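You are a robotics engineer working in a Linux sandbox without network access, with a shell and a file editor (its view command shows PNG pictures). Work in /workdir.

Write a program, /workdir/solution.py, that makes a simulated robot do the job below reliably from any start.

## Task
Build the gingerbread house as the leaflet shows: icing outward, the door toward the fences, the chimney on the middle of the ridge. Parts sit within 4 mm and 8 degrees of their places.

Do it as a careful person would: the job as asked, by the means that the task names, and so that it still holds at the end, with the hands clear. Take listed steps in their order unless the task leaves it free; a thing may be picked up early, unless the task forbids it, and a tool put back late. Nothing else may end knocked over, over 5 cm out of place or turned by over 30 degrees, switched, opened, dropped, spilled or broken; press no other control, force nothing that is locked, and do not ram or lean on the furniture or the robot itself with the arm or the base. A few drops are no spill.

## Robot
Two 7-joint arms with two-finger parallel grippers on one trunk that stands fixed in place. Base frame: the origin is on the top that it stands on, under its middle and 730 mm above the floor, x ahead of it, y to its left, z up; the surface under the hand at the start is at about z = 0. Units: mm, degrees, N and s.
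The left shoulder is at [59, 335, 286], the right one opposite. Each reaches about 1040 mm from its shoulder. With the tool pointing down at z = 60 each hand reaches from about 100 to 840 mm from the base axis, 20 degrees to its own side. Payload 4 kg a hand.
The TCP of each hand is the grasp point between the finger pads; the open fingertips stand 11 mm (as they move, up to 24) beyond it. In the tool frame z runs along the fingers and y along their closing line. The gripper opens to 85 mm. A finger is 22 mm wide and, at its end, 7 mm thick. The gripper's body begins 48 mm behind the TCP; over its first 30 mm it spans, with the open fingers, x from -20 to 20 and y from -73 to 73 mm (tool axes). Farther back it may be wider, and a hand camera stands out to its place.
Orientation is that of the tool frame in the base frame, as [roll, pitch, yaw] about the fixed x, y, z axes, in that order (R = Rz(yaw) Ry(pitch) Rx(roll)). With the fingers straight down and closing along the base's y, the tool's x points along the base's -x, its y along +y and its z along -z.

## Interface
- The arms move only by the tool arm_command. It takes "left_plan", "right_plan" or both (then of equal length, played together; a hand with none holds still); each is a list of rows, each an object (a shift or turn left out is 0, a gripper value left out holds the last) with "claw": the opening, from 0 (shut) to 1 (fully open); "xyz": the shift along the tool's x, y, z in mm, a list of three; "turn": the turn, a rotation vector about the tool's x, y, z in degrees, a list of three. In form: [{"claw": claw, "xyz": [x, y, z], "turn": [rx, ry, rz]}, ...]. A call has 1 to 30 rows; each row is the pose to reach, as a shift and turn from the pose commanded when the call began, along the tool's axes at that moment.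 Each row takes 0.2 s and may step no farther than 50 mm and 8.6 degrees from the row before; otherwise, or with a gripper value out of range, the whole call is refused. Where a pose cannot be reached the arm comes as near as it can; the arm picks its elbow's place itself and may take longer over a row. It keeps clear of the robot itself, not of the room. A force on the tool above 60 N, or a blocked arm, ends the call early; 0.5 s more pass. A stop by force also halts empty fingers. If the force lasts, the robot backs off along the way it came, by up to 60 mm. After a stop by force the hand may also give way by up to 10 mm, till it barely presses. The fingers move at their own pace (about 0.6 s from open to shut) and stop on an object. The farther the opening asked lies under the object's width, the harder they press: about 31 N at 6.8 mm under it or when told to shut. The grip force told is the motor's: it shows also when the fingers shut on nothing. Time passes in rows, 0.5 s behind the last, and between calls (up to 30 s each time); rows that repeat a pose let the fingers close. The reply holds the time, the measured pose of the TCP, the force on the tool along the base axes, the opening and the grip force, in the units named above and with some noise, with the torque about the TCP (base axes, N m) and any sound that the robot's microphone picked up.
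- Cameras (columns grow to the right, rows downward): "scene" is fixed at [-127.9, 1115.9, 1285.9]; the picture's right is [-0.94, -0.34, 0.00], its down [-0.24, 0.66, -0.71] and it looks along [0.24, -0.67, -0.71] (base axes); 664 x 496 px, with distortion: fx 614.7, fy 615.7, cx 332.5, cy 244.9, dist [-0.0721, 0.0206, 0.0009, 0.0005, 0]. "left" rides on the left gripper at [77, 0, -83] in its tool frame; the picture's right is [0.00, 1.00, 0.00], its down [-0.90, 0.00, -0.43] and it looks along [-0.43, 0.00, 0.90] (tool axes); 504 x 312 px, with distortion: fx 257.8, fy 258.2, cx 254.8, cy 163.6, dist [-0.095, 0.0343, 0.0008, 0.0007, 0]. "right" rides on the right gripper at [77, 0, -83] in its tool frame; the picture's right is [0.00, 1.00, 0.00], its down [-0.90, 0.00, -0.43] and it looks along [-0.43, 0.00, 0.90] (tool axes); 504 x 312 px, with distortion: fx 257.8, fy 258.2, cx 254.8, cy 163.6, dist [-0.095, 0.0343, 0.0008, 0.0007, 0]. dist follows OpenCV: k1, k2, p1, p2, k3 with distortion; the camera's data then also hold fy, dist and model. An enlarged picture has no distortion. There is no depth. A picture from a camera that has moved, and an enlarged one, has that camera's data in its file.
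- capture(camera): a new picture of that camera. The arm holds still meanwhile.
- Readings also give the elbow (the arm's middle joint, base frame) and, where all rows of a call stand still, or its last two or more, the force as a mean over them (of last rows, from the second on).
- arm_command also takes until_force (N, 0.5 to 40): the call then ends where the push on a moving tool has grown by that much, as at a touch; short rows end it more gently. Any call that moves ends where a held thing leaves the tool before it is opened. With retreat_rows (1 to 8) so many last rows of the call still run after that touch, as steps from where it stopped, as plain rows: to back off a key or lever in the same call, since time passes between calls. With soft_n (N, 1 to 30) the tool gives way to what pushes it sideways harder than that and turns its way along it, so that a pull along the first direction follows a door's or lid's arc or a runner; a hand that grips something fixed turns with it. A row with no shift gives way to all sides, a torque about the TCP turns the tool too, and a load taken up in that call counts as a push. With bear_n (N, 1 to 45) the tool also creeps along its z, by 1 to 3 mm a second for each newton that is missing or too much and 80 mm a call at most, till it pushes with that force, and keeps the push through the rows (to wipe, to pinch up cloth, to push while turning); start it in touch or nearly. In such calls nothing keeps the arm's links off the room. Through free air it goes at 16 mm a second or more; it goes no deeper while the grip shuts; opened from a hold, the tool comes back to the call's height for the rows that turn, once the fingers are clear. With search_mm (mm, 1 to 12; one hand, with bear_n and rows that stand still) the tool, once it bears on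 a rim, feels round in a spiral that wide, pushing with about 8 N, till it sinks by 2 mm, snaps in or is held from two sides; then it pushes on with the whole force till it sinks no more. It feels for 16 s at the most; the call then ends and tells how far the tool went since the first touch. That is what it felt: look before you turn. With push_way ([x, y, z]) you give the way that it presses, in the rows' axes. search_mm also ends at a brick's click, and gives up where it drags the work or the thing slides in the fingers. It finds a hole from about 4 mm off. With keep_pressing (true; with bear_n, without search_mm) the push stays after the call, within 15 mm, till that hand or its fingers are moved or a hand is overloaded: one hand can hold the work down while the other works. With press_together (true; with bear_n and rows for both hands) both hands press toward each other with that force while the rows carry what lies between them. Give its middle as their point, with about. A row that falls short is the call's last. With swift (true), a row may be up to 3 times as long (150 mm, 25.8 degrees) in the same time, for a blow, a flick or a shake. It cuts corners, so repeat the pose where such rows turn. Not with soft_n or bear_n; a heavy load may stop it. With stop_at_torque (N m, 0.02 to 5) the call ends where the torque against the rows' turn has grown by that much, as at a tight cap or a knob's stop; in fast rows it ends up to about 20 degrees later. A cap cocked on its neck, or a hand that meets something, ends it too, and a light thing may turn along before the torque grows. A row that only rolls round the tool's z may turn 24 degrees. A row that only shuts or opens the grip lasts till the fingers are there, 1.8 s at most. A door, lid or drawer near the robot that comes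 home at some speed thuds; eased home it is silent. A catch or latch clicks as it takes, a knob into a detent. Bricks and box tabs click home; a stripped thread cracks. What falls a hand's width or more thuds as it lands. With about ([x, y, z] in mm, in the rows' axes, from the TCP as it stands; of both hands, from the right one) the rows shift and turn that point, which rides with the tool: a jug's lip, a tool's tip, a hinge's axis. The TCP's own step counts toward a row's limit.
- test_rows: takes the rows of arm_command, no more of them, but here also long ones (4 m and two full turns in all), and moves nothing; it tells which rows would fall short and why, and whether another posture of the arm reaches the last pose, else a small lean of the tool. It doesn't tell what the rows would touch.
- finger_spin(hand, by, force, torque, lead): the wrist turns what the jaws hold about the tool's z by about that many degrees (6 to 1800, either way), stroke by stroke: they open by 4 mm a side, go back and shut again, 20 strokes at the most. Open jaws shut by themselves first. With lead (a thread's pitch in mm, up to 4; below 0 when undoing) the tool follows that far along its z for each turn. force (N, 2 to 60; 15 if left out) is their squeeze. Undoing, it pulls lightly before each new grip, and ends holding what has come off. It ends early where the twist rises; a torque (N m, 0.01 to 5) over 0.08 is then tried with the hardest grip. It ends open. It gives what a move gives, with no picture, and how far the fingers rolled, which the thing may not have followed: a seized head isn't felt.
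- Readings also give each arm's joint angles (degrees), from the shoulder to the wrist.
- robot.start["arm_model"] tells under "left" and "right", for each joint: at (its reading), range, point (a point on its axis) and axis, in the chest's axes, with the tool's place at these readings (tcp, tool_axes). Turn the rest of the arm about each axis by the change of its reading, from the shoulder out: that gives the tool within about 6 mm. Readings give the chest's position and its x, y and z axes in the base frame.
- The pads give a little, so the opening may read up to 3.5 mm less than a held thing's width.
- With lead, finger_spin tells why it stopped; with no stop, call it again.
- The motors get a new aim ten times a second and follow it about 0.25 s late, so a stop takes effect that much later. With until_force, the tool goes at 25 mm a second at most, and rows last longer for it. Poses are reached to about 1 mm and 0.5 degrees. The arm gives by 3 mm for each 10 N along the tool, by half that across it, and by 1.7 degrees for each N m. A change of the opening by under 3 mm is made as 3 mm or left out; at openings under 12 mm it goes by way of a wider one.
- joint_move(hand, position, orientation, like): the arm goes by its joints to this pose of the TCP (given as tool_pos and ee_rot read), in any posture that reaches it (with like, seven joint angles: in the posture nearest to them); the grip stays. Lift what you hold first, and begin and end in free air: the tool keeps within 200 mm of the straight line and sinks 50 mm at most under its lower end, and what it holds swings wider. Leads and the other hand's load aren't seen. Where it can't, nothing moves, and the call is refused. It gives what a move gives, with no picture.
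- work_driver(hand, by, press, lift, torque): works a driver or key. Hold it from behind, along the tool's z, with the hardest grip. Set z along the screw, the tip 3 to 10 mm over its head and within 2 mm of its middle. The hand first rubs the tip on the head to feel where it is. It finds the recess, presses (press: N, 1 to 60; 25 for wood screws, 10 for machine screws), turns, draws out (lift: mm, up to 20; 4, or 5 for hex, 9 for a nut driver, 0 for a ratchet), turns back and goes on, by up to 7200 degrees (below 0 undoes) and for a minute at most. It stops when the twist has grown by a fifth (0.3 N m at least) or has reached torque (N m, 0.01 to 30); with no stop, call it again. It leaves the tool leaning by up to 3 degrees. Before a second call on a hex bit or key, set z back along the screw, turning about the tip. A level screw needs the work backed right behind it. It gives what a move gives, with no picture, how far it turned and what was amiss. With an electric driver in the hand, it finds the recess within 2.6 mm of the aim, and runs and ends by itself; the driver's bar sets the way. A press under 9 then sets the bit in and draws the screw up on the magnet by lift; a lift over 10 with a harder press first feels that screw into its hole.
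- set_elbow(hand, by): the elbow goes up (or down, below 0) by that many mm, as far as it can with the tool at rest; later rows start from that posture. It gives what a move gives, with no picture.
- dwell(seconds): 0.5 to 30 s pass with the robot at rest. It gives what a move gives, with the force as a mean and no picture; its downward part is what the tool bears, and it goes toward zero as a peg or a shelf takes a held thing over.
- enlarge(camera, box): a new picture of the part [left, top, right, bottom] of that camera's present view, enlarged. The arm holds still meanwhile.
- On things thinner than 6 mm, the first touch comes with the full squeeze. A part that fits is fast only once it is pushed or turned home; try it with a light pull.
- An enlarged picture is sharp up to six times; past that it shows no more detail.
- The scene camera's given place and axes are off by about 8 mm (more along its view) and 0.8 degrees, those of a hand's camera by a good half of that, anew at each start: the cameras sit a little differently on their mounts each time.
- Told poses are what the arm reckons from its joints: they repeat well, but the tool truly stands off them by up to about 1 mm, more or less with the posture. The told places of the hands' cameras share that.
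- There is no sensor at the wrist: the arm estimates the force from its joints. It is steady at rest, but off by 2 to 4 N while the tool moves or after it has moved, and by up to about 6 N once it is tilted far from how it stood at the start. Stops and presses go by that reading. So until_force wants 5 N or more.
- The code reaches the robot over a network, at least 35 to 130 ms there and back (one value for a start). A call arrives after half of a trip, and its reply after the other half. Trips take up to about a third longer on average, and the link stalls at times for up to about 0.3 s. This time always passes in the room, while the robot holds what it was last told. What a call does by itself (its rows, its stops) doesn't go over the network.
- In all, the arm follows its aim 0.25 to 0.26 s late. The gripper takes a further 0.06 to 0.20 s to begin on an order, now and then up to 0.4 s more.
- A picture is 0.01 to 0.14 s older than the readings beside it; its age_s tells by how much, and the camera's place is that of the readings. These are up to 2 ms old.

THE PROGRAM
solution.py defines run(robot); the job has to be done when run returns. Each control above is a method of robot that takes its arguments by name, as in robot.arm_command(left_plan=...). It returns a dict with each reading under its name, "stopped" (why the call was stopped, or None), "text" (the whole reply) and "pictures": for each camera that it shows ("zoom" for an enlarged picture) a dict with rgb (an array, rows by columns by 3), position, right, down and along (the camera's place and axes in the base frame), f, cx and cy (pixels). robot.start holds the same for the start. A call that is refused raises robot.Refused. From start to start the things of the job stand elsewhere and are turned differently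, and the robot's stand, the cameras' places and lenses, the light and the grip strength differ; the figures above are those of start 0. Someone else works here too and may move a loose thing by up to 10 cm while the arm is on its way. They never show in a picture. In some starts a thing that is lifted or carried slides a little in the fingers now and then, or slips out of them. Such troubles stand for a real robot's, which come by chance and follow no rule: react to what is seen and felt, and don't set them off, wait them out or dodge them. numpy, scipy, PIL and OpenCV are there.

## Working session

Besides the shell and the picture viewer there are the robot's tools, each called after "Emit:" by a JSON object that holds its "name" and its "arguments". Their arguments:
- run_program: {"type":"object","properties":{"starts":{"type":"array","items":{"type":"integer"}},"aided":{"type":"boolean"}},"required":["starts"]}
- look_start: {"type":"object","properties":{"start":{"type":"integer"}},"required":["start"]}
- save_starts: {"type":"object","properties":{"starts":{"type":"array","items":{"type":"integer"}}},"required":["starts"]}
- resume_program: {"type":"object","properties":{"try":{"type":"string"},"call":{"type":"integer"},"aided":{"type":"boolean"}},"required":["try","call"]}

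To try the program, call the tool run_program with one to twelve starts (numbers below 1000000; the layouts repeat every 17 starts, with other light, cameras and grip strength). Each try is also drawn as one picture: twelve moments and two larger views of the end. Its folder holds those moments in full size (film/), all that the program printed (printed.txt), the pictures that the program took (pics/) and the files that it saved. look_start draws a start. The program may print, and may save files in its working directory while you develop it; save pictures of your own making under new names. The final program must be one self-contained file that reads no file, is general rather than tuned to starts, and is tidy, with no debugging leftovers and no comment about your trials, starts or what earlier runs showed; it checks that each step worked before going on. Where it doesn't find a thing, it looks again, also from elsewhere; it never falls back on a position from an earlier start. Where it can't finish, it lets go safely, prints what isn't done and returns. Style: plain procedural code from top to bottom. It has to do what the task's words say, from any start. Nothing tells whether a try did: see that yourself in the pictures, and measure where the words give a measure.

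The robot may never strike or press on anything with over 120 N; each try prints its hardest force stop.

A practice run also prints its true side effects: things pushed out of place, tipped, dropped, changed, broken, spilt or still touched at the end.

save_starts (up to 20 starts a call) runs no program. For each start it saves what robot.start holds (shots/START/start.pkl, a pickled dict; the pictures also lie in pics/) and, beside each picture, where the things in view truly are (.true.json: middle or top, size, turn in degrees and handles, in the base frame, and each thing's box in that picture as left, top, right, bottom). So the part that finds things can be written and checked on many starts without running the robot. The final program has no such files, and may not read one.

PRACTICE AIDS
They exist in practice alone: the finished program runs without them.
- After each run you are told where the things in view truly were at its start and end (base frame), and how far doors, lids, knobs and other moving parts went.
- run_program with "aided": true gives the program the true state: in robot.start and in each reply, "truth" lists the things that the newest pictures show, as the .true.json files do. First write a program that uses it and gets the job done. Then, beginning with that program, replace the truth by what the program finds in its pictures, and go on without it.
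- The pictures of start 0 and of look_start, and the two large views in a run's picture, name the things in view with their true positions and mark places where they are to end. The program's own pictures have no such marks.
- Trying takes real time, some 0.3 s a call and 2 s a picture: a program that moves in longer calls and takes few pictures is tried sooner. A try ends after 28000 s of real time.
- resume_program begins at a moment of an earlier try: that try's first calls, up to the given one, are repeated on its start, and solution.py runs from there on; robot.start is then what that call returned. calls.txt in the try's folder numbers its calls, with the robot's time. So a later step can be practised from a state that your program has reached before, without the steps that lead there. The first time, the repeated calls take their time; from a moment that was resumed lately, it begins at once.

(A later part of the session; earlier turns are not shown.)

View /workdir/runs/002_start1/pics/000_scene.png

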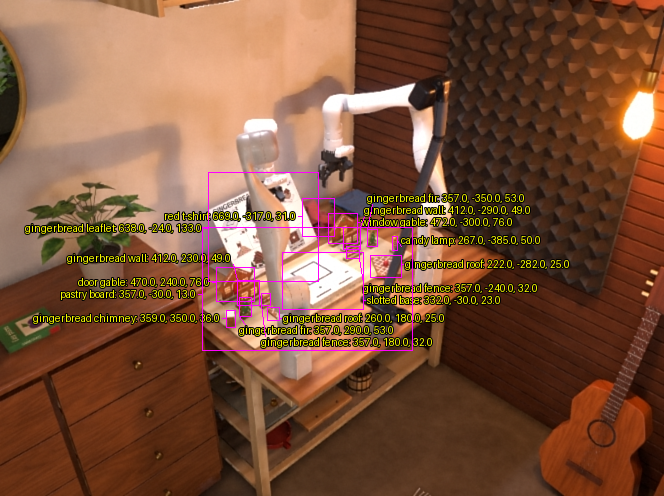

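```bash
cd /workdir; python3 -c "
import json,pickle
for s in range(17):
    T={}
    for c in ['scene','left','right']:
        for t in json.load(open(f'shots/{s}/pics/000_{c}.true.json'))['things']:
            T[(t['name'],tuple(t['centre']))]=t
    d=pickle.load(open(f'shots/{s}/start.pkl','rb'))
    print('---',s,d['left_tool_pos'],d['right_tool_pos'],d['chest position'],d['pictures']['scene']['position'],d['pictures']['scene']['f'],d['pictures']['left']['f'],d['pictures']['left']['rgb'].shape)
    for k in sorted(T):
        t=T[k]
        print('   ',t['name'],t['centre'],t.get('size'),t.get('yaw'),t.get('tilt'),t.get('foot_top_z'))
"
```

```text
--- 0 [433.3, 152.4, 283.6] [495.6, -223.6, 273.5] [-0.0, 0.2, 285.8] [-127.9 1115.9 1285.9] 614.7 257.8 (312, 504, 3)
    candy lamp [267.0, -385.0, 50.0] [17.0, 17.0, 76.0] -90.0 0 [12.0, 88.0]
    door gable [470.0, 240.0, 76.0] [169.0, 10.0, 128.0] -90.0 0 [12.0, 140.0]
    gingerbread chimney [181.0, 346.0, 17.0] [35.0, 29.0, 47.0] 172.0 88 [-1.0, 35.0]
    gingerbread fence [357.0, -240.0, 32.0] [70.0, 7.0, 40.0] -90.0 0 [12.0, 52.0]
    gingerbread fence [357.0, 180.0, 32.0] [70.0, 7.0, 40.0] -90.0 0 [12.0, 52.0]
    gingerbread fir [357.0, -350.0, 53.0] [52.0, 7.0, 82.0] -90.0 0 [12.0, 94.0]
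    gingerbread fir [357.0, 290.0, 53.0] [52.0, 7.0, 82.0] -90.0 0 [12.0, 94.0]
    gingerbread leaflet [640.0, 44.0, 133.0] [420.0, 193.0, 265.0] -97.0 0 [0.0, 265.0]
    gingerbread roof [220.0, -282.0, 25.0] [91.0, 130.0, 25.0] -8.0 0 [12.0, 37.0]
    gingerbread roof [220.0, 216.0, 25.0] [91.0, 130.0, 25.0] 135.0 0 [12.0, 37.0]
    gingerbread wall [412.0, -290.0, 49.0] [90.0, 7.0, 73.0] -90.0 0 [12.0, 85.0]
    gingerbread wall [412.0, 230.0, 49.0] [90.0, 7.0, 73.0] -90.0 0 [12.0, 85.0]
    pastry board [357.0, -30.0, 13.0] [800.0, 300.0, 26.0] -90.0 0 [0.0, 26.0]
    red t-shirt [669.0, -317.0, 31.0] None None None None
    slotted base [332.0, -30.0, 23.0] [260.0, 215.0, 22.0] -90.0 0 [12.0, 34.0]
    window gable [472.0, -300.0, 76.0] [169.0, 7.0, 128.0] -90.0 0 [12.0, 140.0]
--- 1 [447.7, 104.2, 298.9] [532.3, -306.4, 255.2] [0.1, 0.0, 285.8] [-1023.   1249.6  1327.6] 614.7 257.8 (312, 504, 3)
    candy lamp [267.0, -385.0, 50.0] [17.0, 17.0, 76.0] -90.0 0 [12.0, 88.0]
    door gable [470.0, 240.0, 76.0] [169.0, 10.0, 128.0] -90.0 0 [12.0, 140.0]
    gingerbread chimney [359.0, 350.0, 36.0] [35.0, 29.0, 47.0] -33.0 0 [12.0, 59.0]
    gingerbread fence [357.0, -240.0, 32.0] [70.0, 7.0, 40.0] -90.0 0 [12.0, 52.0]
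    gingerbread fence [357.0, 180.0, 32.0] [70.0, 7.0, 40.0] -90.0 0 [12.0, 52.0]
    gingerbread fir [357.0, -350.0, 53.0] [52.0, 7.0, 82.0] -90.0 0 [12.0, 94.0]
    gingerbread fir [357.0, 290.0, 53.0] [52.0, 7.0, 82.0] -90.0 0 [12.0, 94.0]
    gingerbread leaflet [638.0, -24.0, 133.0] [420.0, 193.0, 265.0] -85.0 0 [0.0, 265.0]
    gingerbread roof [222.0, -282.0, 25.0] [91.0, 130.0, 25.0] -125.0 0 [12.0, 37.0]
    gingerbread roof [260.0, 180.0, 25.0] [91.0, 130.0, 25.0] 85.0 0 [12.0, 37.0]
    gingerbread wall [412.0, -290.0, 49.0] [90.0, 7.0, 73.0] -90.0 0 [12.0, 85.0]
    gingerbread wall [412.0, 230.0, 49.0] [90.0, 7.0, 73.0] -90.0 0 [12.0, 85.0]
    pastry board [357.0, -30.0, 13.0] [800.0, 300.0, 26.0] -90.0 0 [0.0, 26.0]
    red t-shirt [669.0, -317.0, 31.0] None None None None
    slotted base [332.0, -30.0, 23.0] [260.0, 215.0, 22.0] -90.0 0 [12.0, 34.0]
    window gable [472.0, -300.0, 76.0] [169.0, 7.0, 128.0] -90.0 0 [12.0, 140.0]
--- 2 [423.5, 178.6, 278.6] [411.6, -204.8, 337.7] [-0.2, 0.0, 285.7] [-424.5 1133.4 1137.3] 614.7 257.8 (312, 504, 3)
    candy lamp [267.0, -385.0, 50.0] [17.0, 17.0, 76.0] -90.0 0 [12.0, 88.0]
    door gable [470.0, 240.0, 76.0] [169.0, 10.0, 128.0] -90.0 0 [12.0, 140.0]
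    gingerbread chimney [375.0, 356.0, 36.0] [35.0, 29.0, 47.0] -31.0 0 [12.0, 59.0]
    gingerbread fence [357.0, -240.0, 32.0] [70.0, 7.0, 40.0] -90.0 0 [12.0, 52.0]
    gingerbread fence [357.0, 180.0, 32.0] [70.0, 7.0, 40.0] -90.0 0 [12.0, 52.0]
    gingerbread fir [357.0, -350.0, 53.0] [52.0, 7.0, 82.0] -90.0 0 [12.0, 94.0]
    gingerbread fir [357.0, 290.0, 53.0] [52.0, 7.0, 82.0] -90.0 0 [12.0, 94.0]
    gingerbread leaflet [654.0, 13.0, 133.0] [420.0, 193.0, 265.0] -94.0 0 [0.0, 265.0]
    gingerbread roof [202.0, -254.0, 24.0] [91.0, 130.0, 25.0] 135.0 9 [0.0, 48.0]
    gingerbread roof [260.0, 171.0, 25.0] [91.0, 130.0, 25.0] -81.0 0 [12.0, 37.0]
    gingerbread wall [412.0, -290.0, 49.0] [90.0, 7.0, 73.0] -90.0 0 [12.0, 85.0]
    gingerbread wall [412.0, 230.0, 49.0] [90.0, 7.0, 73.0] -90.0 0 [12.0, 85.0]
    pastry board [357.0, -30.0, 13.0] [800.0, 300.0, 26.0] -90.0 0 [0.0, 26.0]
    red t-shirt [669.0, -317.0, 31.0] None None None None
    slotted base [332.0, -30.0, 23.0] [260.0, 215.0, 22.0] -90.0 0 [12.0, 34.0]
    window gable [472.0, -300.0, 76.0] [169.0, 7.0, 128.0] -90.0 0 [12.0, 140.0]
--- 3 [432.1, 156.4, 351.7] [406.5, -214.7, 355.5] [0.0, 0.0, 285.7] [ -65.9 -409.4  902.8] 471.1 257.8 (312, 504, 3)
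    door gable [470.0, 240.0, 76.0] [169.0, 10.0, 128.0] -90.0 0 [12.0, 140.0]
    gingerbread chimney [357.0, 361.0, 36.0] [35.0, 29.0, 47.0] 62.0 0 [12.0, 59.0]
    gingerbread fence [357.0, -240.0, 32.0] [70.0, 7.0, 40.0] -90.0 0 [12.0, 52.0]
    gingerbread fence [357.0, 180.0, 32.0] [70.0, 7.0, 40.0] -90.0 0 [12.0, 52.0]
    gingerbread fir [357.0, -350.0, 53.0] [52.0, 7.0, 82.0] -90.0 0 [12.0, 94.0]
    gingerbread fir [357.0, 290.0, 53.0] [52.0, 7.0, 82.0] -90.0 0 [12.0, 94.0]
    gingerbread leaflet [649.0, -31.0, 133.0] [420.0, 193.0, 265.0] -88.0 0 [0.0, 265.0]
    gingerbread roof [212.0, 216.0, 25.0] [91.0, 130.0, 25.0] 158.0 0 [12.0, 37.0]
    gingerbread roof [230.0, -267.0, 25.0] [91.0, 130.0, 25.0] -110.0 0 [12.0, 37.0]
    gingerbread wall [412.0, -290.0, 49.0] [90.0, 7.0, 73.0] -90.0 0 [12.0, 85.0]
    gingerbread wall [412.0, 230.0, 49.0] [90.0, 7.0, 73.0] -90.0 0 [12.0, 85.0]
    pastry board [357.0, -30.0, 13.0] [800.0, 300.0, 26.0] -90.0 0 [0.0, 26.0]
    red t-shirt [669.0, -317.0, 31.0] None None None None
    slotted base [332.0, -30.0, 23.0] [260.0, 215.0, 22.0] -90.0 0 [12.0, 34.0]
    window gable [472.0, -300.0, 76.0] [169.0, 7.0, 128.0] -90.0 0 [12.0, 140.0]
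--- 4 [429.1, 165.3, 311.6] [494.9, -222.5, 268.0] [-0.1, -0.0, 285.8] [-417. 1176. 1040.] 614.7 257.8 (312, 504, 3)
    candy lamp [267.0, -385.0, 50.0] [17.0, 17.0, 76.0] -90.0 0 [12.0, 88.0]
    door gable [470.0, 240.0, 76.0] [169.0, 10.0, 128.0] -90.0 0 [12.0, 140.0]
    gingerbread chimney [262.0, 356.0, 36.0] [35.0, 29.0, 47.0] 165.0 0 [12.0, 59.0]
    gingerbread fence [357.0, -240.0, 32.0] [70.0, 7.0, 40.0] -90.0 0 [12.0, 52.0]
    gingerbread fence [357.0, 180.0, 32.0] [70.0, 7.0, 40.0] -90.0 0 [12.0, 52.0]
    gingerbread fir [357.0, -350.0, 53.0] [52.0, 7.0, 82.0] -90.0 0 [12.0, 94.0]
    gingerbread fir [357.0, 290.0, 53.0] [52.0, 7.0, 82.0] -90.0 0 [12.0, 94.0]
    gingerbread leaflet [666.0, -17.0, 133.0] [420.0, 193.0, 265.0] -88.0 0 [0.0, 265.0]
    gingerbread roof [201.0, 233.0, 24.0] [91.0, 130.0, 25.0] -66.0 8 [0.0, 48.0]
    gingerbread roof [250.0, -274.0, 25.0] [91.0, 130.0, 25.0] 45.0 0 [12.0, 37.0]
    gingerbread wall [412.0, -290.0, 49.0] [90.0, 7.0, 73.0] -90.0 0 [12.0, 85.0]
    gingerbread wall [412.0, 230.0, 49.0] [90.0, 7.0, 73.0] -90.0 0 [12.0, 85.0]
    pastry board [357.0, -30.0, 13.0] [800.0, 300.0, 26.0] -90.0 0 [0.0, 26.0]
    red t-shirt [669.0, -317.0, 31.0] None None None None
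    slotted base [332.0, -30.0, 23.0] [260.0, 215.0, 22.0] -90.0 0 [12.0, 34.0]
    window gable [472.0, -300.0, 76.0] [169.0, 7.0, 128.0] -90.0 0 [12.0, 140.0]
--- 5 [358.6, 114.2, 355.7] [478.3, -257.8, 280.5] [-0.1, 0.1, 285.8] [-80.6  -7.  982.2] 587.3 257.8 (312, 504, 3)
    candy lamp [217.0, -385.0, 50.0] [17.0, 17.0, 76.0] -90.0 0 [12.0, 88.0]
    door gable [420.0, 240.0, 76.0] [169.0, 10.0, 128.0] -90.0 0 [12.0, 140.0]
    gingerbread chimney [132.0, 284.0, 17.0] [35.0, 29.0, 47.0] -135.0 88 [-1.0, 35.0]
    gingerbread fence [307.0, -240.0, 32.0] [70.0, 7.0, 40.0] -90.0 0 [12.0, 52.0]
    gingerbread fence [307.0, 180.0, 32.0] [70.0, 7.0, 40.0] -90.0 0 [12.0, 52.0]
    gingerbread fir [307.0, -350.0, 53.0] [52.0, 7.0, 82.0] -90.0 0 [12.0, 94.0]
    gingerbread fir [307.0, 290.0, 53.0] [52.0, 7.0, 82.0] -90.0 0 [12.0, 94.0]
    gingerbread leaflet [596.0, 60.0, 133.0] [420.0, 193.0, 265.0] -91.0 0 [0.0, 265.0]
    gingerbread roof [162.0, 184.0, 25.0] [91.0, 130.0, 25.0] 9.0 0 [12.0, 37.0]
    gingerbread roof [217.0, -265.0, 25.0] [91.0, 130.0, 25.0] 0.0 0 [12.0, 37.0]
    gingerbread wall [362.0, -290.0, 49.0] [90.0, 7.0, 73.0] -90.0 0 [12.0, 85.0]
    gingerbread wall [362.0, 230.0, 49.0] [90.0, 7.0, 73.0] -90.0 0 [12.0, 85.0]
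    pastry board [307.0, -30.0, 13.0] [800.0, 300.0, 26.0] -90.0 0 [0.0, 26.0]
    red t-shirt [619.0, -317.0, 31.0] None None None None
    slotted base [282.0, -30.0, 23.0] [260.0, 215.0, 22.0] -90.0 0 [12.0, 34.0]
    window gable [422.0, -300.0, 76.0] [169.0, 7.0, 128.0] -90.0 0 [12.0, 140.0]
--- 6 [428.9, 166.2, 346.3] [483.9, -248.0, 304.6] [0.0, 0.2, 285.8] [-459.3 1456.3 1550.7] 614.7 257.8 (312, 504, 3)
    candy lamp [267.0, -385.0, 50.0] [17.0, 17.0, 76.0] -90.0 0 [12.0, 88.0]
    door gable [470.0, 240.0, 76.0] [169.0, 10.0, 128.0] -90.0 0 [12.0, 140.0]
    gingerbread chimney [302.0, 321.0, 36.0] [35.0, 29.0, 47.0] -66.0 0 [12.0, 59.0]
    gingerbread fence [357.0, -240.0, 32.0] [70.0, 7.0, 40.0] -90.0 0 [12.0, 52.0]
    gingerbread fence [357.0, 180.0, 32.0] [70.0, 7.0, 40.0] -90.0 0 [12.0, 52.0]
    gingerbread fir [357.0, -350.0, 53.0] [52.0, 7.0, 82.0] -90.0 0 [12.0, 94.0]
    gingerbread fir [357.0, 290.0, 53.0] [52.0, 7.0, 82.0] -90.0 0 [12.0, 94.0]
    gingerbread leaflet [637.0, 102.0, 133.0] [420.0, 193.0, 265.0] -96.0 0 [0.0, 265.0]
    gingerbread roof [212.0, -259.0, 25.0] [91.0, 130.0, 25.0] -172.0 0 [12.0, 37.0]
    gingerbread roof [267.0, 205.0, 25.0] [91.0, 130.0, 25.0] 0.0 0 [12.0, 37.0]
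    gingerbread wall [412.0, -290.0, 49.0] [90.0, 7.0, 73.0] -90.0 0 [12.0, 85.0]
    gingerbread wall [412.0, 230.0, 49.0] [90.0, 7.0, 73.0] -90.0 0 [12.0, 85.0]
    pastry board [357.0, -30.0, 13.0] [800.0, 300.0, 26.0] -90.0 0 [0.0, 26.0]
    red t-shirt [669.0, -317.0, 31.0] None None None None
    slotted base [332.0, -30.0, 23.0] [260.0, 215.0, 22.0] -90.0 0 [12.0, 34.0]
    window gable [472.0, -300.0, 76.0] [169.0, 7.0, 128.0] -90.0 0 [12.0, 140.0]
--- 7 [366.9, 83.6, 357.6] [472.9, -268.4, 312.8] [0.0, 0.0, 285.6] [-34.6 961.9 849.8] 614.7 257.8 (312, 504, 3)
    door gable [470.0, 240.0, 76.0] [169.0, 10.0, 128.0] -90.0 0 [12.0, 140.0]
    folded blue t-shirt [633.0, -564.0, 31.0] [189.0, 229.0, 21.0] -90.0 0 [21.0, 42.0]
    gingerbread chimney [253.0, 351.0, 36.0] [35.0, 29.0, 47.0] -168.0 0 [12.0, 59.0]
    gingerbread fence [357.0, -240.0, 32.0] [70.0, 7.0, 40.0] -90.0 0 [12.0, 52.0]
    gingerbread fence [357.0, 180.0, 32.0] [70.0, 7.0, 40.0] -90.0 0 [12.0, 52.0]
    gingerbread fir [357.0, -350.0, 53.0] [52.0, 7.0, 82.0] -90.0 0 [12.0, 94.0]
    gingerbread fir [357.0, 290.0, 53.0] [52.0, 7.0, 82.0] -90.0 0 [12.0, 94.0]
    gingerbread leaflet [661.0, -37.0, 133.0] [420.0, 193.0, 265.0] -87.0 0 [0.0, 265.0]
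    gingerbread roof [214.0, 216.0, 25.0] [91.0, 130.0, 25.0] 130.0 0 [12.0, 37.0]
    gingerbread roof [246.0, -250.0, 25.0] [91.0, 130.0, 25.0] 118.0 0 [12.0, 37.0]
    gingerbread wall [412.0, -290.0, 49.0] [90.0, 7.0, 73.0] -90.0 0 [12.0, 85.0]
    gingerbread wall [412.0, 230.0, 49.0] [90.0, 7.0, 73.0] -90.0 0 [12.0, 85.0]
    pastry board [357.0, -30.0, 13.0] [800.0, 300.0, 26.0] -90.0 0 [0.0, 26.0]
    red t-shirt [669.0, -317.0, 31.0] None None None None
    slotted base [332.0, -30.0, 23.0] [260.0, 215.0, 22.0] -90.0 0 [12.0, 34.0]
    window gable [472.0, -300.0, 76.0] [169.0, 7.0, 128.0] -90.0 0 [12.0, 140.0]
--- 8 [434.6, 150.7, 265.8] [407.5, -212.1, 345.1] [0.1, -0.1, 285.8] [  8.3 109.8 988.2] 575.0 257.8 (312, 504, 3)
    candy lamp [267.0, -385.0, 50.0] [17.0, 17.0, 76.0] -90.0 0 [12.0, 88.0]
    door gable [470.0, 240.0, 76.0] [169.0, 10.0, 128.0] -90.0 0 [12.0, 140.0]
    gingerbread chimney [224.0, 150.0, 36.0] [35.0, 29.0, 47.0] -95.0 0 [12.0, 59.0]
    gingerbread fence [357.0, -240.0, 32.0] [70.0, 7.0, 40.0] -90.0 0 [12.0, 52.0]
    gingerbread fence [357.0, 180.0, 32.0] [70.0, 7.0, 40.0] -90.0 0 [12.0, 52.0]
    gingerbread fir [357.0, -350.0, 53.0] [52.0, 7.0, 82.0] -90.0 0 [12.0, 94.0]
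    gingerbread fir [357.0, 290.0, 53.0] [52.0, 7.0, 82.0] -90.0 0 [12.0, 94.0]
    gingerbread leaflet [650.0, 56.0, 133.0] [420.0, 193.0, 265.0] -97.0 0 [0.0, 265.0]
    gingerbread roof [252.0, -262.0, 25.0] [91.0, 130.0, 25.0] -166.0 0 [12.0, 37.0]
    gingerbread roof [261.0, 239.0, 25.0] [91.0, 130.0, 25.0] -87.0 0 [12.0, 37.0]
    gingerbread wall [412.0, -290.0, 49.0] [90.0, 7.0, 73.0] -90.0 0 [12.0, 85.0]
    gingerbread wall [412.0, 230.0, 49.0] [90.0, 7.0, 73.0] -90.0 0 [12.0, 85.0]
    pastry board [357.0, -30.0, 13.0] [800.0, 300.0, 26.0] -90.0 0 [0.0, 26.0]
    red t-shirt [669.0, -317.0, 31.0] None None None None
    slotted base [332.0, -30.0, 23.0] [260.0, 215.0, 22.0] -90.0 0 [12.0, 34.0]
    window gable [472.0, -300.0, 76.0] [169.0, 7.0, 128.0] -90.0 0 [12.0, 140.0]
--- 9 [366.7, 85.5, 344.5] [470.1, -273.0, 268.7] [0.2, 0.1, 285.8] [-396.4 1076.4 1189.8] 614.7 257.8 (312, 504, 3)
    candy lamp [267.0, -385.0, 50.0] [17.0, 17.0, 76.0] -90.0 0 [12.0, 88.0]
    door gable [470.0, 240.0, 76.0] [169.0, 10.0, 128.0] -90.0 0 [12.0, 140.0]
    gingerbread chimney [398.0, 353.0, 36.0] [35.0, 29.0, 47.0] 156.0 0 [12.0, 59.0]
    gingerbread fence [357.0, -240.0, 32.0] [70.0, 7.0, 40.0] -90.0 0 [12.0, 52.0]
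    gingerbread fence [357.0, 180.0, 32.0] [70.0, 7.0, 40.0] -90.0 0 [12.0, 52.0]
    gingerbread fir [357.0, -350.0, 53.0] [52.0, 7.0, 82.0] -90.0 0 [12.0, 94.0]
    gingerbread fir [357.0, 290.0, 53.0] [52.0, 7.0, 82.0] -90.0 0 [12.0, 94.0]
    gingerbread leaflet [632.0, 108.0, 133.0] [420.0, 193.0, 265.0] -87.0 0 [0.0, 265.0]
    gingerbread roof [214.0, 225.0, 25.0] [91.0, 130.0, 25.0] 90.0 0 [12.0, 37.0]
    gingerbread roof [267.0, -265.0, 25.0] [91.0, 130.0, 25.0] 0.0 0 [12.0, 37.0]
    gingerbread wall [412.0, -290.0, 49.0] [90.0, 7.0, 73.0] -90.0 0 [12.0, 85.0]
    gingerbread wall [412.0, 230.0, 49.0] [90.0, 7.0, 73.0] -90.0 0 [12.0, 85.0]
    pastry board [357.0, -30.0, 13.0] [800.0, 300.0, 26.0] -90.0 0 [0.0, 26.0]
    red t-shirt [669.0, -317.0, 31.0] None None None None
    slotted base [332.0, -30.0, 23.0] [260.0, 215.0, 22.0] -90.0 0 [12.0, 34.0]
    window gable [472.0, -300.0, 76.0] [169.0, 7.0, 128.0] -90.0 0 [12.0, 140.0]
--- 10 [435.8, 144.9, 273.6] [465.2, -280.1, 328.5] [-0.1, 0.0, 285.6] [-504.6 1053.9 1182.9] 614.7 257.8 (312, 504, 3)
    candy lamp [267.0, -385.0, 50.0] [17.0, 17.0, 76.0] -90.0 0 [12.0, 88.0]
    door gable [470.0, 240.0, 76.0] [169.0, 10.0, 128.0] -90.0 0 [12.0, 140.0]
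    gingerbread chimney [172.0, 368.0, 17.0] [35.0, 29.0, 47.0] -20.0 88 [-1.0, 35.0]
    gingerbread fence [357.0, -240.0, 32.0] [70.0, 7.0, 40.0] -90.0 0 [12.0, 52.0]
    gingerbread fence [357.0, 180.0, 32.0] [70.0, 7.0, 40.0] -90.0 0 [12.0, 52.0]
    gingerbread fir [357.0, -350.0, 53.0] [52.0, 7.0, 82.0] -90.0 0 [12.0, 94.0]
    gingerbread fir [357.0, 290.0, 53.0] [52.0, 7.0, 82.0] -90.0 0 [12.0, 94.0]
    gingerbread leaflet [654.0, 37.0, 133.0] [420.0, 193.0, 265.0] -93.0 0 [0.0, 265.0]
    gingerbread roof [197.0, 199.0, 23.0] [91.0, 130.0, 25.0] -123.0 8 [0.0, 46.0]
    gingerbread roof [198.0, -254.0, 23.0] [91.0, 130.0, 25.0] -22.0 9 [0.0, 46.0]
    gingerbread wall [412.0, -290.0, 49.0] [90.0, 7.0, 73.0] -90.0 0 [12.0, 85.0]
    gingerbread wall [412.0, 230.0, 49.0] [90.0, 7.0, 73.0] -90.0 0 [12.0, 85.0]
    pastry board [357.0, -30.0, 13.0] [800.0, 300.0, 26.0] -90.0 0 [0.0, 26.0]
    red t-shirt [669.0, -317.0, 31.0] None None None None
    slotted base [332.0, -30.0, 23.0] [260.0, 215.0, 22.0] -90.0 0 [12.0, 34.0]
    window gable [472.0, -300.0, 76.0] [169.0, 7.0, 128.0] -90.0 0 [12.0, 140.0]
--- 11 [466.8, 278.5, 290.0] [429.1, -166.6, 258.0] [-0.2, 0.2, 285.7] [  15.4  -55.6 1053.1] 491.1 257.8 (312, 504, 3)
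    candy lamp [217.0, -335.0, 50.0] [17.0, 17.0, 76.0] -90.0 0 [12.0, 88.0]
    door gable [420.0, 290.0, 76.0] [169.0, 10.0, 128.0] -90.0 0 [12.0, 140.0]
    gingerbread chimney [355.0, 419.0, 36.0] [35.0, 29.0, 47.0] -160.0 0 [12.0, 59.0]
    gingerbread fence [307.0, -190.0, 32.0] [70.0, 7.0, 40.0] -90.0 0 [12.0, 52.0]
    gingerbread fence [307.0, 230.0, 32.0] [70.0, 7.0, 40.0] -90.0 0 [12.0, 52.0]
    gingerbread fir [307.0, -300.0, 53.0] [52.0, 7.0, 82.0] -90.0 0 [12.0, 94.0]
    gingerbread fir [307.0, 340.0, 53.0] [52.0, 7.0, 82.0] -90.0 0 [12.0, 94.0]
    gingerbread leaflet [568.0, 71.0, 133.0] [420.0, 193.0, 265.0] -91.0 0 [0.0, 265.0]
    gingerbread roof [217.0, -215.0, 25.0] [91.0, 130.0, 25.0] 0.0 0 [12.0, 37.0]
    gingerbread roof [237.0, 382.0, 25.0] [91.0, 130.0, 25.0] -7.0 0 [12.0, 37.0]
    gingerbread wall [362.0, -240.0, 49.0] [90.0, 7.0, 73.0] -90.0 0 [12.0, 85.0]
    gingerbread wall [362.0, 280.0, 49.0] [90.0, 7.0, 73.0] -90.0 0 [12.0, 85.0]
    pastry board [307.0, 20.0, 13.0] [800.0, 300.0, 26.0] -90.0 0 [0.0, 26.0]
    red t-shirt [619.0, -267.0, 31.0] None None None None
    slotted base [282.0, 20.0, 23.0] [260.0, 215.0, 22.0] -90.0 0 [12.0, 34.0]
    window gable [422.0, -250.0, 76.0] [169.0, 7.0, 128.0] -90.0 0 [12.0, 140.0]
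--- 12 [438.3, 138.7, 308.8] [462.7, -284.7, 297.6] [-0.1, -0.2, 285.7] [  32.2 -463.4  894.2] 471.3 257.8 (312, 504, 3)
    door gable [470.0, 240.0, 76.0] [169.0, 10.0, 128.0] -90.0 0 [12.0, 140.0]
    folded blue t-shirt [658.0, -566.0, 31.0] [189.0, 229.0, 21.0] -91.0 0 [21.0, 42.0]
    gingerbread chimney [429.0, 323.0, 36.0] [35.0, 29.0, 47.0] -132.0 0 [12.0, 59.0]
    gingerbread fence [357.0, -240.0, 32.0] [70.0, 7.0, 40.0] -90.0 0 [12.0, 52.0]
    gingerbread fence [357.0, 180.0, 32.0] [70.0, 7.0, 40.0] -90.0 0 [12.0, 52.0]
    gingerbread fir [357.0, -350.0, 53.0] [52.0, 7.0, 82.0] -90.0 0 [12.0, 94.0]
    gingerbread fir [357.0, 290.0, 53.0] [52.0, 7.0, 82.0] -90.0 0 [12.0, 94.0]
    gingerbread leaflet [666.0, 17.0, 133.0] [420.0, 193.0, 265.0] -91.0 0 [0.0, 265.0]
    gingerbread roof [232.0, -312.0, 25.0] [91.0, 130.0, 25.0] -88.0 0 [12.0, 37.0]
    gingerbread roof [248.0, 216.0, 25.0] [91.0, 130.0, 25.0] 74.0 0 [12.0, 37.0]
    gingerbread wall [412.0, -290.0, 49.0] [90.0, 7.0, 73.0] -90.0 0 [12.0, 85.0]
    gingerbread wall [412.0, 230.0, 49.0] [90.0, 7.0, 73.0] -90.0 0 [12.0, 85.0]
    pastry board [357.0, -30.0, 13.0] [800.0, 300.0, 26.0] -90.0 0 [0.0, 26.0]
    red t-shirt [669.0, -317.0, 31.0] None None None None
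    slotted base [332.0, -30.0, 23.0] [260.0, 215.0, 22.0] -90.0 0 [12.0, 34.0]
    window gable [472.0, -300.0, 76.0] [169.0, 7.0, 128.0] -90.0 0 [12.0, 140.0]
--- 13 [366.5, 84.2, 327.9] [383.1, -254.7, 348.8] [-0.0, -0.0, 285.7] [ -20.7 -119.2 1026.8] 483.3 257.8 (312, 504, 3)
    candy lamp [267.0, -385.0, 50.0] [17.0, 17.0, 76.0] -90.0 0 [12.0, 88.0]
    door gable [470.0, 240.0, 76.0] [169.0, 10.0, 128.0] -90.0 0 [12.0, 140.0]
    gingerbread chimney [414.0, 359.0, 36.0] [35.0, 29.0, 47.0] 122.0 0 [12.0, 59.0]
    gingerbread fence [357.0, -240.0, 32.0] [70.0, 7.0, 40.0] -90.0 0 [12.0, 52.0]
    gingerbread fence [357.0, 180.0, 32.0] [70.0, 7.0, 40.0] -90.0 0 [12.0, 52.0]
    gingerbread fir [357.0, -350.0, 53.0] [52.0, 7.0, 82.0] -90.0 0 [12.0, 94.0]
    gingerbread fir [357.0, 290.0, 53.0] [52.0, 7.0, 82.0] -90.0 0 [12.0, 94.0]
    gingerbread leaflet [618.0, 5.0, 133.0] [420.0, 193.0, 265.0] -91.0 0 [0.0, 265.0]
    gingerbread roof [222.0, 261.0, 25.0] [91.0, 130.0, 25.0] 52.0 0 [12.0, 37.0]
    gingerbread roof [247.0, -300.0, 25.0] [91.0, 130.0, 25.0] -90.0 0 [12.0, 37.0]
    gingerbread wall [412.0, -290.0, 49.0] [90.0, 7.0, 73.0] -90.0 0 [12.0, 85.0]
    gingerbread wall [412.0, 230.0, 49.0] [90.0, 7.0, 73.0] -90.0 0 [12.0, 85.0]
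    pastry board [357.0, -30.0, 13.0] [800.0, 300.0, 26.0] -90.0 0 [0.0, 26.0]
    red t-shirt [669.0, -317.0, 31.0] None None None None
    slotted base [332.0, -30.0, 23.0] [260.0, 215.0, 22.0] -90.0 0 [12.0, 34.0]
    window gable [472.0, -300.0, 76.0] [169.0, 7.0, 128.0] -90.0 0 [12.0, 140.0]
--- 14 [423.6, 178.3, 306.8] [438.8, -134.9, 340.9] [-0.1, -0.1, 285.8] [ -99.7  -27.4 1012.1] 528.7 257.8 (312, 504, 3)
    candy lamp [217.0, -335.0, 50.0] [17.0, 17.0, 76.0] -90.0 0 [12.0, 88.0]
    door gable [420.0, 290.0, 76.0] [169.0, 10.0, 128.0] -90.0 0 [12.0, 140.0]
    gingerbread chimney [368.0, 409.0, 36.0] [35.0, 29.0, 47.0] -64.0 0 [12.0, 59.0]
    gingerbread fence [307.0, -190.0, 32.0] [70.0, 7.0, 40.0] -90.0 0 [12.0, 52.0]
    gingerbread fence [307.0, 230.0, 32.0] [70.0, 7.0, 40.0] -90.0 0 [12.0, 52.0]
    gingerbread fir [307.0, -300.0, 53.0] [52.0, 7.0, 82.0] -90.0 0 [12.0, 94.0]
    gingerbread fir [307.0, 340.0, 53.0] [52.0, 7.0, 82.0] -90.0 0 [12.0, 94.0]
    gingerbread leaflet [580.0, 10.0, 133.0] [420.0, 193.0, 265.0] -88.0 0 [0.0, 265.0]
    gingerbread roof [201.0, -249.0, 25.0] [91.0, 130.0, 25.0] 106.0 0 [12.0, 37.0]
    gingerbread roof [221.0, 323.0, 25.0] [91.0, 130.0, 25.0] -172.0 0 [12.0, 37.0]
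    gingerbread wall [362.0, -240.0, 49.0] [90.0, 7.0, 73.0] -90.0 0 [12.0, 85.0]
    gingerbread wall [362.0, 280.0, 49.0] [90.0, 7.0, 73.0] -90.0 0 [12.0, 85.0]
    pastry board [307.0, 20.0, 13.0] [800.0, 300.0, 26.0] -90.0 0 [0.0, 26.0]
    red t-shirt [619.0, -267.0, 31.0] None None None None
    slotted base [282.0, 20.0, 23.0] [260.0, 215.0, 22.0] -90.0 0 [12.0, 34.0]
    window gable [422.0, -250.0, 76.0] [169.0, 7.0, 128.0] -90.0 0 [12.0, 140.0]
--- 15 [446.2, 111.7, 276.7] [471.0, -271.9, 266.5] [0.1, 0.2, 285.8] [ 97.7 805.  436.2] 541.7 257.8 (312, 504, 3)
    candy lamp [267.0, -385.0, 50.0] [17.0, 17.0, 76.0] -90.0 0 [12.0, 88.0]
    door gable [470.0, 240.0, 76.0] [169.0, 10.0, 128.0] -90.0 0 [12.0, 140.0]
    gingerbread chimney [231.0, 357.0, 36.0] [35.0, 29.0, 47.0] 103.0 0 [12.0, 59.0]
    gingerbread fence [357.0, -240.0, 32.0] [70.0, 7.0, 40.0] -90.0 0 [12.0, 52.0]
    gingerbread fence [357.0, 180.0, 32.0] [70.0, 7.0, 40.0] -90.0 0 [12.0, 52.0]
    gingerbread fir [357.0, -350.0, 53.0] [52.0, 7.0, 82.0] -90.0 0 [12.0, 94.0]
    gingerbread fir [357.0, 290.0, 53.0] [52.0, 7.0, 82.0] -90.0 0 [12.0, 94.0]
    gingerbread leaflet [632.0, 83.0, 133.0] [420.0, 193.0, 265.0] -96.0 0 [0.0, 265.0]
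    gingerbread roof [222.0, 196.0, 25.0] [91.0, 130.0, 25.0] -81.0 0 [12.0, 37.0]
    gingerbread roof [267.0, -265.0, 25.0] [91.0, 130.0, 25.0] 0.0 0 [12.0, 37.0]
    gingerbread wall [412.0, -290.0, 49.0] [90.0, 7.0, 73.0] -90.0 0 [12.0, 85.0]
    gingerbread wall [412.0, 230.0, 49.0] [90.0, 7.0, 73.0] -90.0 0 [12.0, 85.0]
    pastry board [357.0, -30.0, 13.0] [800.0, 300.0, 26.0] -90.0 0 [0.0, 26.0]
    red t-shirt [669.0, -317.0, 31.0] None None None None
    slotted base [332.0, -30.0, 23.0] [260.0, 215.0, 22.0] -90.0 0 [12.0, 34.0]
    window gable [472.0, -300.0, 76.0] [169.0, 7.0, 128.0] -90.0 0 [12.0, 140.0]
--- 16 [424.7, 177.0, 271.2] [414.4, -199.7, 330.9] [-0.1, -0.2, 285.8] [ -14.    88.1 1036.6] 567.8 257.8 (312, 504, 3)
    candy lamp [267.0, -335.0, 50.0] [17.0, 17.0, 76.0] -90.0 0 [12.0, 88.0]
    door gable [470.0, 290.0, 76.0] [169.0, 10.0, 128.0] -90.0 0 [12.0, 140.0]
    gingerbread chimney [185.0, 427.0, 17.0] [35.0, 29.0, 47.0] 155.0 88 [-1.0, 35.0]
    gingerbread fence [357.0, -190.0, 32.0] [70.0, 7.0, 40.0] -90.0 0 [12.0, 52.0]
    gingerbread fence [357.0, 230.0, 32.0] [70.0, 7.0, 40.0] -90.0 0 [12.0, 52.0]
    gingerbread fir [357.0, -300.0, 53.0] [52.0, 7.0, 82.0] -90.0 0 [12.0, 94.0]
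    gingerbread fir [357.0, 340.0, 53.0] [52.0, 7.0, 82.0] -90.0 0 [12.0, 94.0]
    gingerbread leaflet [642.0, 61.0, 133.0] [420.0, 193.0, 265.0] -81.0 0 [0.0, 265.0]
    gingerbread roof [204.0, -209.0, 24.0] [91.0, 130.0, 25.0] 168.0 12 [0.0, 48.0]
    gingerbread roof [237.0, 287.0, 25.0] [91.0, 130.0, 25.0] 40.0 0 [12.0, 37.0]
    gingerbread wall [412.0, -240.0, 49.0] [90.0, 7.0, 73.0] -90.0 0 [12.0, 85.0]
    gingerbread wall [412.0, 280.0, 49.0] [90.0, 7.0, 73.0] -90.0 0 [12.0, 85.0]
    pastry board [357.0, 20.0, 13.0] [800.0, 300.0, 26.0] -90.0 0 [0.0, 26.0]
    red t-shirt [669.0, -267.0, 31.0] None None None None
    slotted base [332.0, 20.0, 23.0] [260.0, 215.0, 22.0] -90.0 0 [12.0, 34.0]
    window gable [472.0, -250.0, 76.0] [169.0, 7.0, 128.0] -90.0 0 [12.0, 140.0]
```

```bash
mkdir -p /workdir/dev; cd /workdir; cat > dev/base.py <<'EOF'
import numpy as np, cv2, pickle
from scipy.spatial.transform import Rotation as Rot

S = {}

def keep(r):
    S['r'] = r
    return r

def pose(hand):
    r = S['r']
    return np.array(r[hand + '_tool_pos'], float), Rot.from_euler('xyz', r[hand + '_ee_rot'], degrees=True).as_matrix()

def down(yaw=0.0, tilt=0.0):
    return (Rot.from_euler('z', yaw, degrees=True) * Rot.from_euler('y', -tilt, degrees=True)).as_matrix() @ np.diag([-1., 1, -1])

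def go(robot, hand, p, R, claw=None, step=45., **kw):
    while True:
        p0, R0 = S.get(hand) or pose(hand)
        d = R0.T @ (np.array(p, float) - p0)
        w = Rot.from_matrix(R0.T @ R).as_rotvec(degrees=True)
        n = max(1, int(np.ceil(max(np.linalg.norm(d) / step, np.linalg.norm(w) / 8.))))
        m = min(n, 30)
        rows = [dict(xyz=list(d * (i + 1) / n), turn=list(w * (i + 1) / n)) for i in range(m)]
        if claw is not None:
            for r in rows: r['claw'] = claw
        r = keep(robot.arm_command(**{hand + '_plan': rows}, **kw))
        S[hand] = (p0 + R0 @ d * m / n, R0 @ Rot.from_rotvec(w * m / n, degrees=True).as_matrix())
        if r['stopped']:
            print('stopped', r['stopped']); S[hand] = None
            return r
        if m == n:
            return r
EOF
cat > dev/e1.py <<'EOF'
def run(robot):
    keep(robot.start)
    print(robot.start.keys())
    print([a for a in dir(robot) if not a.startswith('_')])
    r = go(robot, 'left', [430, 44, 260], down(0, 25))
    print(r['text']); print(r.keys(), r['pictures'].keys())
    r = robot.capture(camera='left')
    print(r['text']); print(r.keys(), r['pictures'].keys())
    for box in ([0,0,252,156],[126,0,378,156],[252,0,504,156],[0,100,252,256],[126,100,378,256],[252,100,504,256]):
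        r = robot.enlarge(camera='left', box=box)
        z = r['pictures']['zoom']
        print({k: (v if k != 'rgb' else v.shape) for k, v in z.items()})
    print(r['text'])
    print(r.get('truth'))
EOF
cat dev/base.py dev/e1.py > solution.py
```

```text
(no output)
```

Emit:
{"name": "run_program", "arguments": {"starts": [0], "aided": true}}

```text
start 0: the program ran to its end; ended at 2 s after 8 calls; force stops 0; side effects: none; picture: runs/003_start0/film.png
truly, at the start (base frame, mm): door gable middle [470.0, 240.0, 76.0], turned -90.0 degrees; window gable middle [472.0, -300.0, 76.0], turned -90.0 degrees; gingerbread wall middle [412.0, 230.0, 49.0], turned -90.0 degrees; gingerbread wall middle [412.0, -290.0, 49.0], turned -90.0 degrees; gingerbread fir middle [357.0, 290.0, 53.0], turned -90.0 degrees; gingerbread fir middle [357.0, -350.0, 53.0], turned -90.0 degrees; gingerbread fence middle [357.0, 180.0, 32.0], turned -90.0 degrees; gingerbread fence middle [357.0, -240.0, 32.0], turned -90.0 degrees; gingerbread roof middle [220.0, 216.0, 25.0], turned 135.0 degrees; gingerbread roof middle [220.0, -282.0, 25.0], turned -8.0 degrees; gingerbread chimney middle [181.0, 346.0, 17.0], turned 172.0 degrees; candy lamp middle [267.0, -385.0, 50.0], turned -90.0 degrees; gingerbread leaflet middle [640.0, 44.0, 133.0], turned -97.0 degrees; red t-shirt middle [669.0, -317.0, 31.0], its own corners (two of the hem, then the upper outer ends) [[646.0, -346.0, 1.0], [654.0, -283.0, 1.0], [645.0, -230.0, 1.0], [707.0, -356.0, 1.0]], the middle of its top edge [681.0, -295.0, 58.0], 20% lying open; slotted base middle [332.0, -30.0, 23.0], turned -90.0 degrees; pastry board middle [357.0, -30.0, 13.0], turned -90.0 degrees
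truly, at the end (base frame, mm): door gable middle [470.0, 240.0, 76.0], turned -90.0 degrees; window gable middle [472.0, -300.0, 76.0], turned -90.0 degrees; gingerbread wall middle [412.0, 230.0, 49.0], turned -90.0 degrees; gingerbread wall middle [412.0, -290.0, 49.0], turned -90.0 degrees; gingerbread fir middle [357.0, 290.0, 53.0], turned -90.0 degrees; gingerbread fir middle [357.0, -350.0, 53.0], turned -90.0 degrees; gingerbread fence middle [357.0, 180.0, 32.0], turned -90.0 degrees; gingerbread roof middle [220.0, 216.0, 25.0], turned 135.0 degrees; gingerbread roof middle [220.0, -282.0, 25.0], turned -8.0 degrees; gingerbread chimney middle [181.0, 346.0, 17.0], turned 172.0 degrees; candy lamp middle [267.0, -385.0, 50.0], turned -90.0 degrees; slotted base middle [332.0, -30.0, 23.0], turned -90.0 degrees; gingerbread leaflet middle [640.0, 44.0, 133.0], turned -97.0 degrees; pastry board middle [357.0, -30.0, 13.0], turned -90.0 degrees; red t-shirt middle [669.0, -317.0, 31.0], its own corners (two of the hem, then the upper outer ends) [[646.0, -346.0, 1.0], [654.0, -283.0, 1.0], [645.0, -230.0, 1.0], [707.0, -356.0, 1.0]], the middle of its top edge [681.0, -295.0, 58.0], 20% lying open
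s an f, cx and cy of its own
[{'name': 'door gable', 'centre': [470.0, 240.0, 76.0], 'size': [169.0, 10.0, 128.0], 'yaw': -90.0, 'tilt': 0, 'foot_top_z': [12.0, 140.0]}, {'name': 'window gable', 'centre': [472.0, -300.0, 76.0], 'size': [169.0, 7.0, 128.0], 'yaw': -90.0, 'tilt': 0, 'foot_top_z': [12.0, 140.0]}, {'name': 'gingerbread wall', 'centre': [412.0, 230.0, 49.0], 'size': [90.0, 7.0, 73.0], 'yaw': -90.0, 'tilt': 0, 'foot_top_z': [12.0, 85.0]}, {'name': 'gingerbread wall', 'centre': [412.0, -290.0, 49.0], 'size': [90.0, 7.0, 73.0], 'yaw': -90.0, 'tilt': 0, 'foot_top_z': [12.0, 85.0]}, {'name': 'gingerbread fir', 'centre': [357.0, 290.0, 53.0], 'size': [52.0, 7.0, 82.0], 'yaw': -90.0, 'tilt': 0, 'foot_top_z': [12.0, 94.0]}, {'name': 'gingerbread fir', 'centre': [357.0, -350.0, 53.0], 'size': [52.0, 7.0, 82.0], 'yaw': -90.0, 'tilt': 0, 'foot_top_z': [12.0, 94.0]}, {'name': 'gingerbread fence', 'centre': [357.0, 180.0, 32.0], 'size': [70.0, 7.0, 40.0], 'yaw': -90.0, 'tilt': 0, 'foot_top_z': [12.0, 52.0]}, {'name': 'gingerbread fence', 'centre': [357.0, -240.0, 32.0], 'size': [70.0, 7.0, 40.0], 'yaw': -90.0, 'tilt': 0, 'foot_top_z': [12.0, 52.0]}, {'name': 'gingerbread roof', 'centre': [220.0, 216.0, 25.0], 'size': [91.0, 130.0, 25.0], 'yaw': 135.0, 'tilt': 0, 'foot_top_z': [12.0, 37.0]}, {'name': 'gingerbread roof', 'centre': [220.0, -282.0, 25.0], 'size': [91.0, 130.0, 25.0], 'yaw': -8.0, 'tilt': 0, 'foot_top_z': [12.0, 37.0]}, {'name': 'gingerbread chimney', 'centre': [181.0, 346.0, 17.0], 'size': [35.0, 29.0, 47.0], 'yaw': 172.0, 'tilt': 88, 'foot_top_z': [-1.0, 35.0]}, {'name': 'candy lamp', 'centre': [267.0, -385.0, 50.0], 'size': [17.0, 17.0, 76.0], 'yaw': -90.0, 'tilt': 0, 'foot_top_z': [12.0, 88.0]}, {'name': 'slotted base', 'centre': [332.0, -30.0, 23.0], 'size':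 [260.0, 215.0, 22.0], 'yaw': -90.0, 'tilt': 0, 'foot_top_z': [12.0, 34.0]}, {'name': 'gingerbread leaflet', 'centre': [640.0, 44.0, 133.0], 'size': [420.0, 193.0, 265.0], 'yaw': -97.0, 'tilt': 0, 'foot_top_z': [0.0, 265.0]}, {'name': 'pastry board', 'centre': [357.0, -30.0, 13.0], 'size': [800.0, 300.0, 26.0], 'yaw': -90.0, 'tilt': 0, 'foot_top_z': [0.0, 26.0]}, {'name': 'red t-shirt', 'centre': [669.0, -317.0, 31.0], 'corners': [[772.0, -334.0, 24.0], [644.0, -210.0, 6.0], [548.0, -304.0, 6.0], [628.0, -400.0, 5.0]], 'top_z': 103.0, 'own_corners': [[646.0, -346.0, 1.0], [654.0, -283.0, 1.0], [645.0, -230.0, 1.0], [707.0, -356.0, 1.0]], 'lies_open': 0.2, 'neck': [681.0, -295.0, 58.0]}]
```

```bash
cd /workdir; ls -R runs/003_start0; cut -c1-400 runs/003_start0/printed.txt; cat runs/003_start0/calls.txt
```

```text
runs/003_start0:
calls.txt
film
film.png
pics
printed.txt
solution.py

runs/003_start0/film:
00_0s.png
01_0s.png
02_0s.png
03_0s.png
04_0s.png
05_0s.png
06_2s.png
07_2s.png
08_2s.png
09_2s.png
10_2s.png
11_2s.png

runs/003_start0/pics:
000_left.json
000_left.png
000_right.json
000_right.png
000_scene.json
000_scene.png
002_left.json
002_left.png
003_zoom.json
003_zoom.png
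004_zoom.json
004_zoom.png
005_zoom.json
005_zoom.png
006_zoom.json
006_zoom.png
007_zoom.json
007_zoom.png
008_zoom.json
008_zoom.png
dict_keys(['stopped', 'text', 't', 'left_tool_pos', 'left_ee_rot', 'left_ft_force', 'left_torque', 'left_opening', 'left_grasp_force', 'left_joint angles', 'left_elbow', 'right_tool_pos', 'right_ee_rot', 'right_ft_force', 'right_torque', 'right_opening', 'right_grasp_force', 'right_joint angles', 'right_elbow', 'chest position', 'chest axes', 'truth', 'pictures', 'arm_model'])
['Refused', 'start']
t: 1.4
left_tool_pos: [430.0, 43.4, 259.9]
left_ee_rot: [179.9, 24.9, 179.9]
left_ft_force: [1.6, -0.4, -0.4]
left_torque: [0.14, 0.34, -0.25]
left_opening: 85.2
left_grasp_force: 0.1
left_joint angles: [24.1, 16.7, -32.8, 104.7, 37.9, 52.2, 104.0]
left_elbow: [169.9, 288.1, 689.9]
right_tool_pos: [495.7, -223.6, 273.5]
right_ee_rot: [-180.0, 0.0, 179.9]
right_ft_force: [-0.1, 0.0, -0.1]
right_torque: [0.02, -0.01, 0.0]
right_opening: 85.2
right_grasp_force: 0.0
right_joint angles: [-24.0, 34.0, -63.6, 85.6, 30.7, 79.5, 138.6]
right_elbow: [266.9, -432.1, 638.1]
left joints allow a turn about the tool's z of: [100.0, -360.0]
chest position: [-0.0, 0.2, 285.8]
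chest axes: [[1.0, 0.0, 0.0], [0.0, 1.0, 0.0], [0.0, 0.0, 1.0]]
dict_keys(['stopped', 'text', 't', 'left_tool_pos', 'left_ee_rot', 'left_ft_force', 'left_torque', 'left_opening', 'left_grasp_force', 'left_joint angles', 'left_elbow', 'right_tool_pos', 'right_ee_rot', 'right_ft_force', 'right_torque', 'right_opening', 'right_grasp_force', 'right_joint angles', 'right_elbow', "left joints allow a turn about the tool's z of", 'chest position', 'chest axes', 'trut
taken
dict_keys(['stopped', 'text', 'taken', 'truth', 'pictures']) dict_keys(['left'])
{'position': array([325.4,  44.1, 303.4]), 'right': array([0.0046, 1.    , 0.001 ]), 'down': array([ 0.6367, -0.0037,  0.7712]), 'along': array([ 0.7712, -0.003 , -0.6367]), 'f': 480.1, 'cx': 509.0, 'cy': 326.6, 'age_s': 0.054, 'rgb': (313, 504, 3)}
{'position': array([325.4,  44.4, 303.2]), 'right': array([0.0049, 1.    , 0.001 ]), 'down': array([ 0.6367, -0.0039,  0.7712]), 'along': array([ 0.7712, -0.0032, -0.6367]), 'f': 488.4, 'cx': 258.1, 'cy': 326.9, 'age_s': 0.047, 'rgb': (313, 504, 3)}
{'position': array([325.4,  44.5, 303.1]), 'right': array([4.9e-03, 1.0e+00, 8.0e-04]), 'down': array([ 0.6365, -0.0037,  0.7714]), 'along': array([ 0.7714, -0.0034, -0.6365]), 'f': 481.4, 'cx': 6.2, 'cy': 326.6, 'age_s': 0.04, 'rgb': (313, 504, 3)}
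{'position': array([325.6,  44.5, 303.2]), 'right': array([4.6e-03, 1.0e+00, 8.0e-04]), 'down': array([ 0.6363, -0.0035,  0.7714]), 'along': array([ 0.7714, -0.0031, -0.6363]), 'f': 480.5, 'cx': 509.1, 'cy': 128.1, 'age_s': 0.044, 'rgb': (313, 504, 3)}
{'position': array([325.7,  44.6, 303.2]), 'right': array([4.6e-03, 1.0e+00, 8.0e-04]), 'down': array([ 0.6363, -0.0035,  0.7714]), 'along': array([ 0.7714, -0.0031, -0.6363]), 'f': 499.5, 'cx': 258.0, 'cy': 127.3, 'age_s': 0.037, 'rgb': (313, 504, 3)}
{'position': array([325.7,  44.7, 303.2]), 'right': array([4.5e-03, 1.0e+00, 7.0e-04]), 'down': array([ 0.6363, -0.0034,  0.7714]), 'along': array([ 0.7713, -0.0031, -0.6363]), 'f': 483.9, 'cx': 5.3, 'cy': 127.9, 'age_s': 0.031, 'rgb': (313, 504, 3)}
1.88 times; it has an f, cx and cy of its own
[{'name': 'door gable', 'centre': [470.0, 240.0, 76.0], 'size': [169.0, 10.0, 128.0], 'yaw': -90.0, 'tilt': 0, 'foot_top_z': [12.0, 140.0]}, {'name': 'window gable', 'centre': [472.0, -300.0, 76.0], 'size': [169.0, 7.0, 128.0], 'yaw': -90.0, 'tilt': 0, 'foot_top_z': [12.0, 140.0]}, {'name': 'gingerbread wall', 'centre': [412.0, 230.0, 49.0], 'size': [90.0, 7.0, 73.0], 'yaw': -90.0, 'tilt': 0, 'foo
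1 1.4 s arm_command
2 1.4 s capture
3 1.5 s enlarge
4 1.6 s enlarge
5 1.6 s enlarge
6 1.7 s enlarge
7 1.8 s enlarge
8 1.8 s enlarge
```

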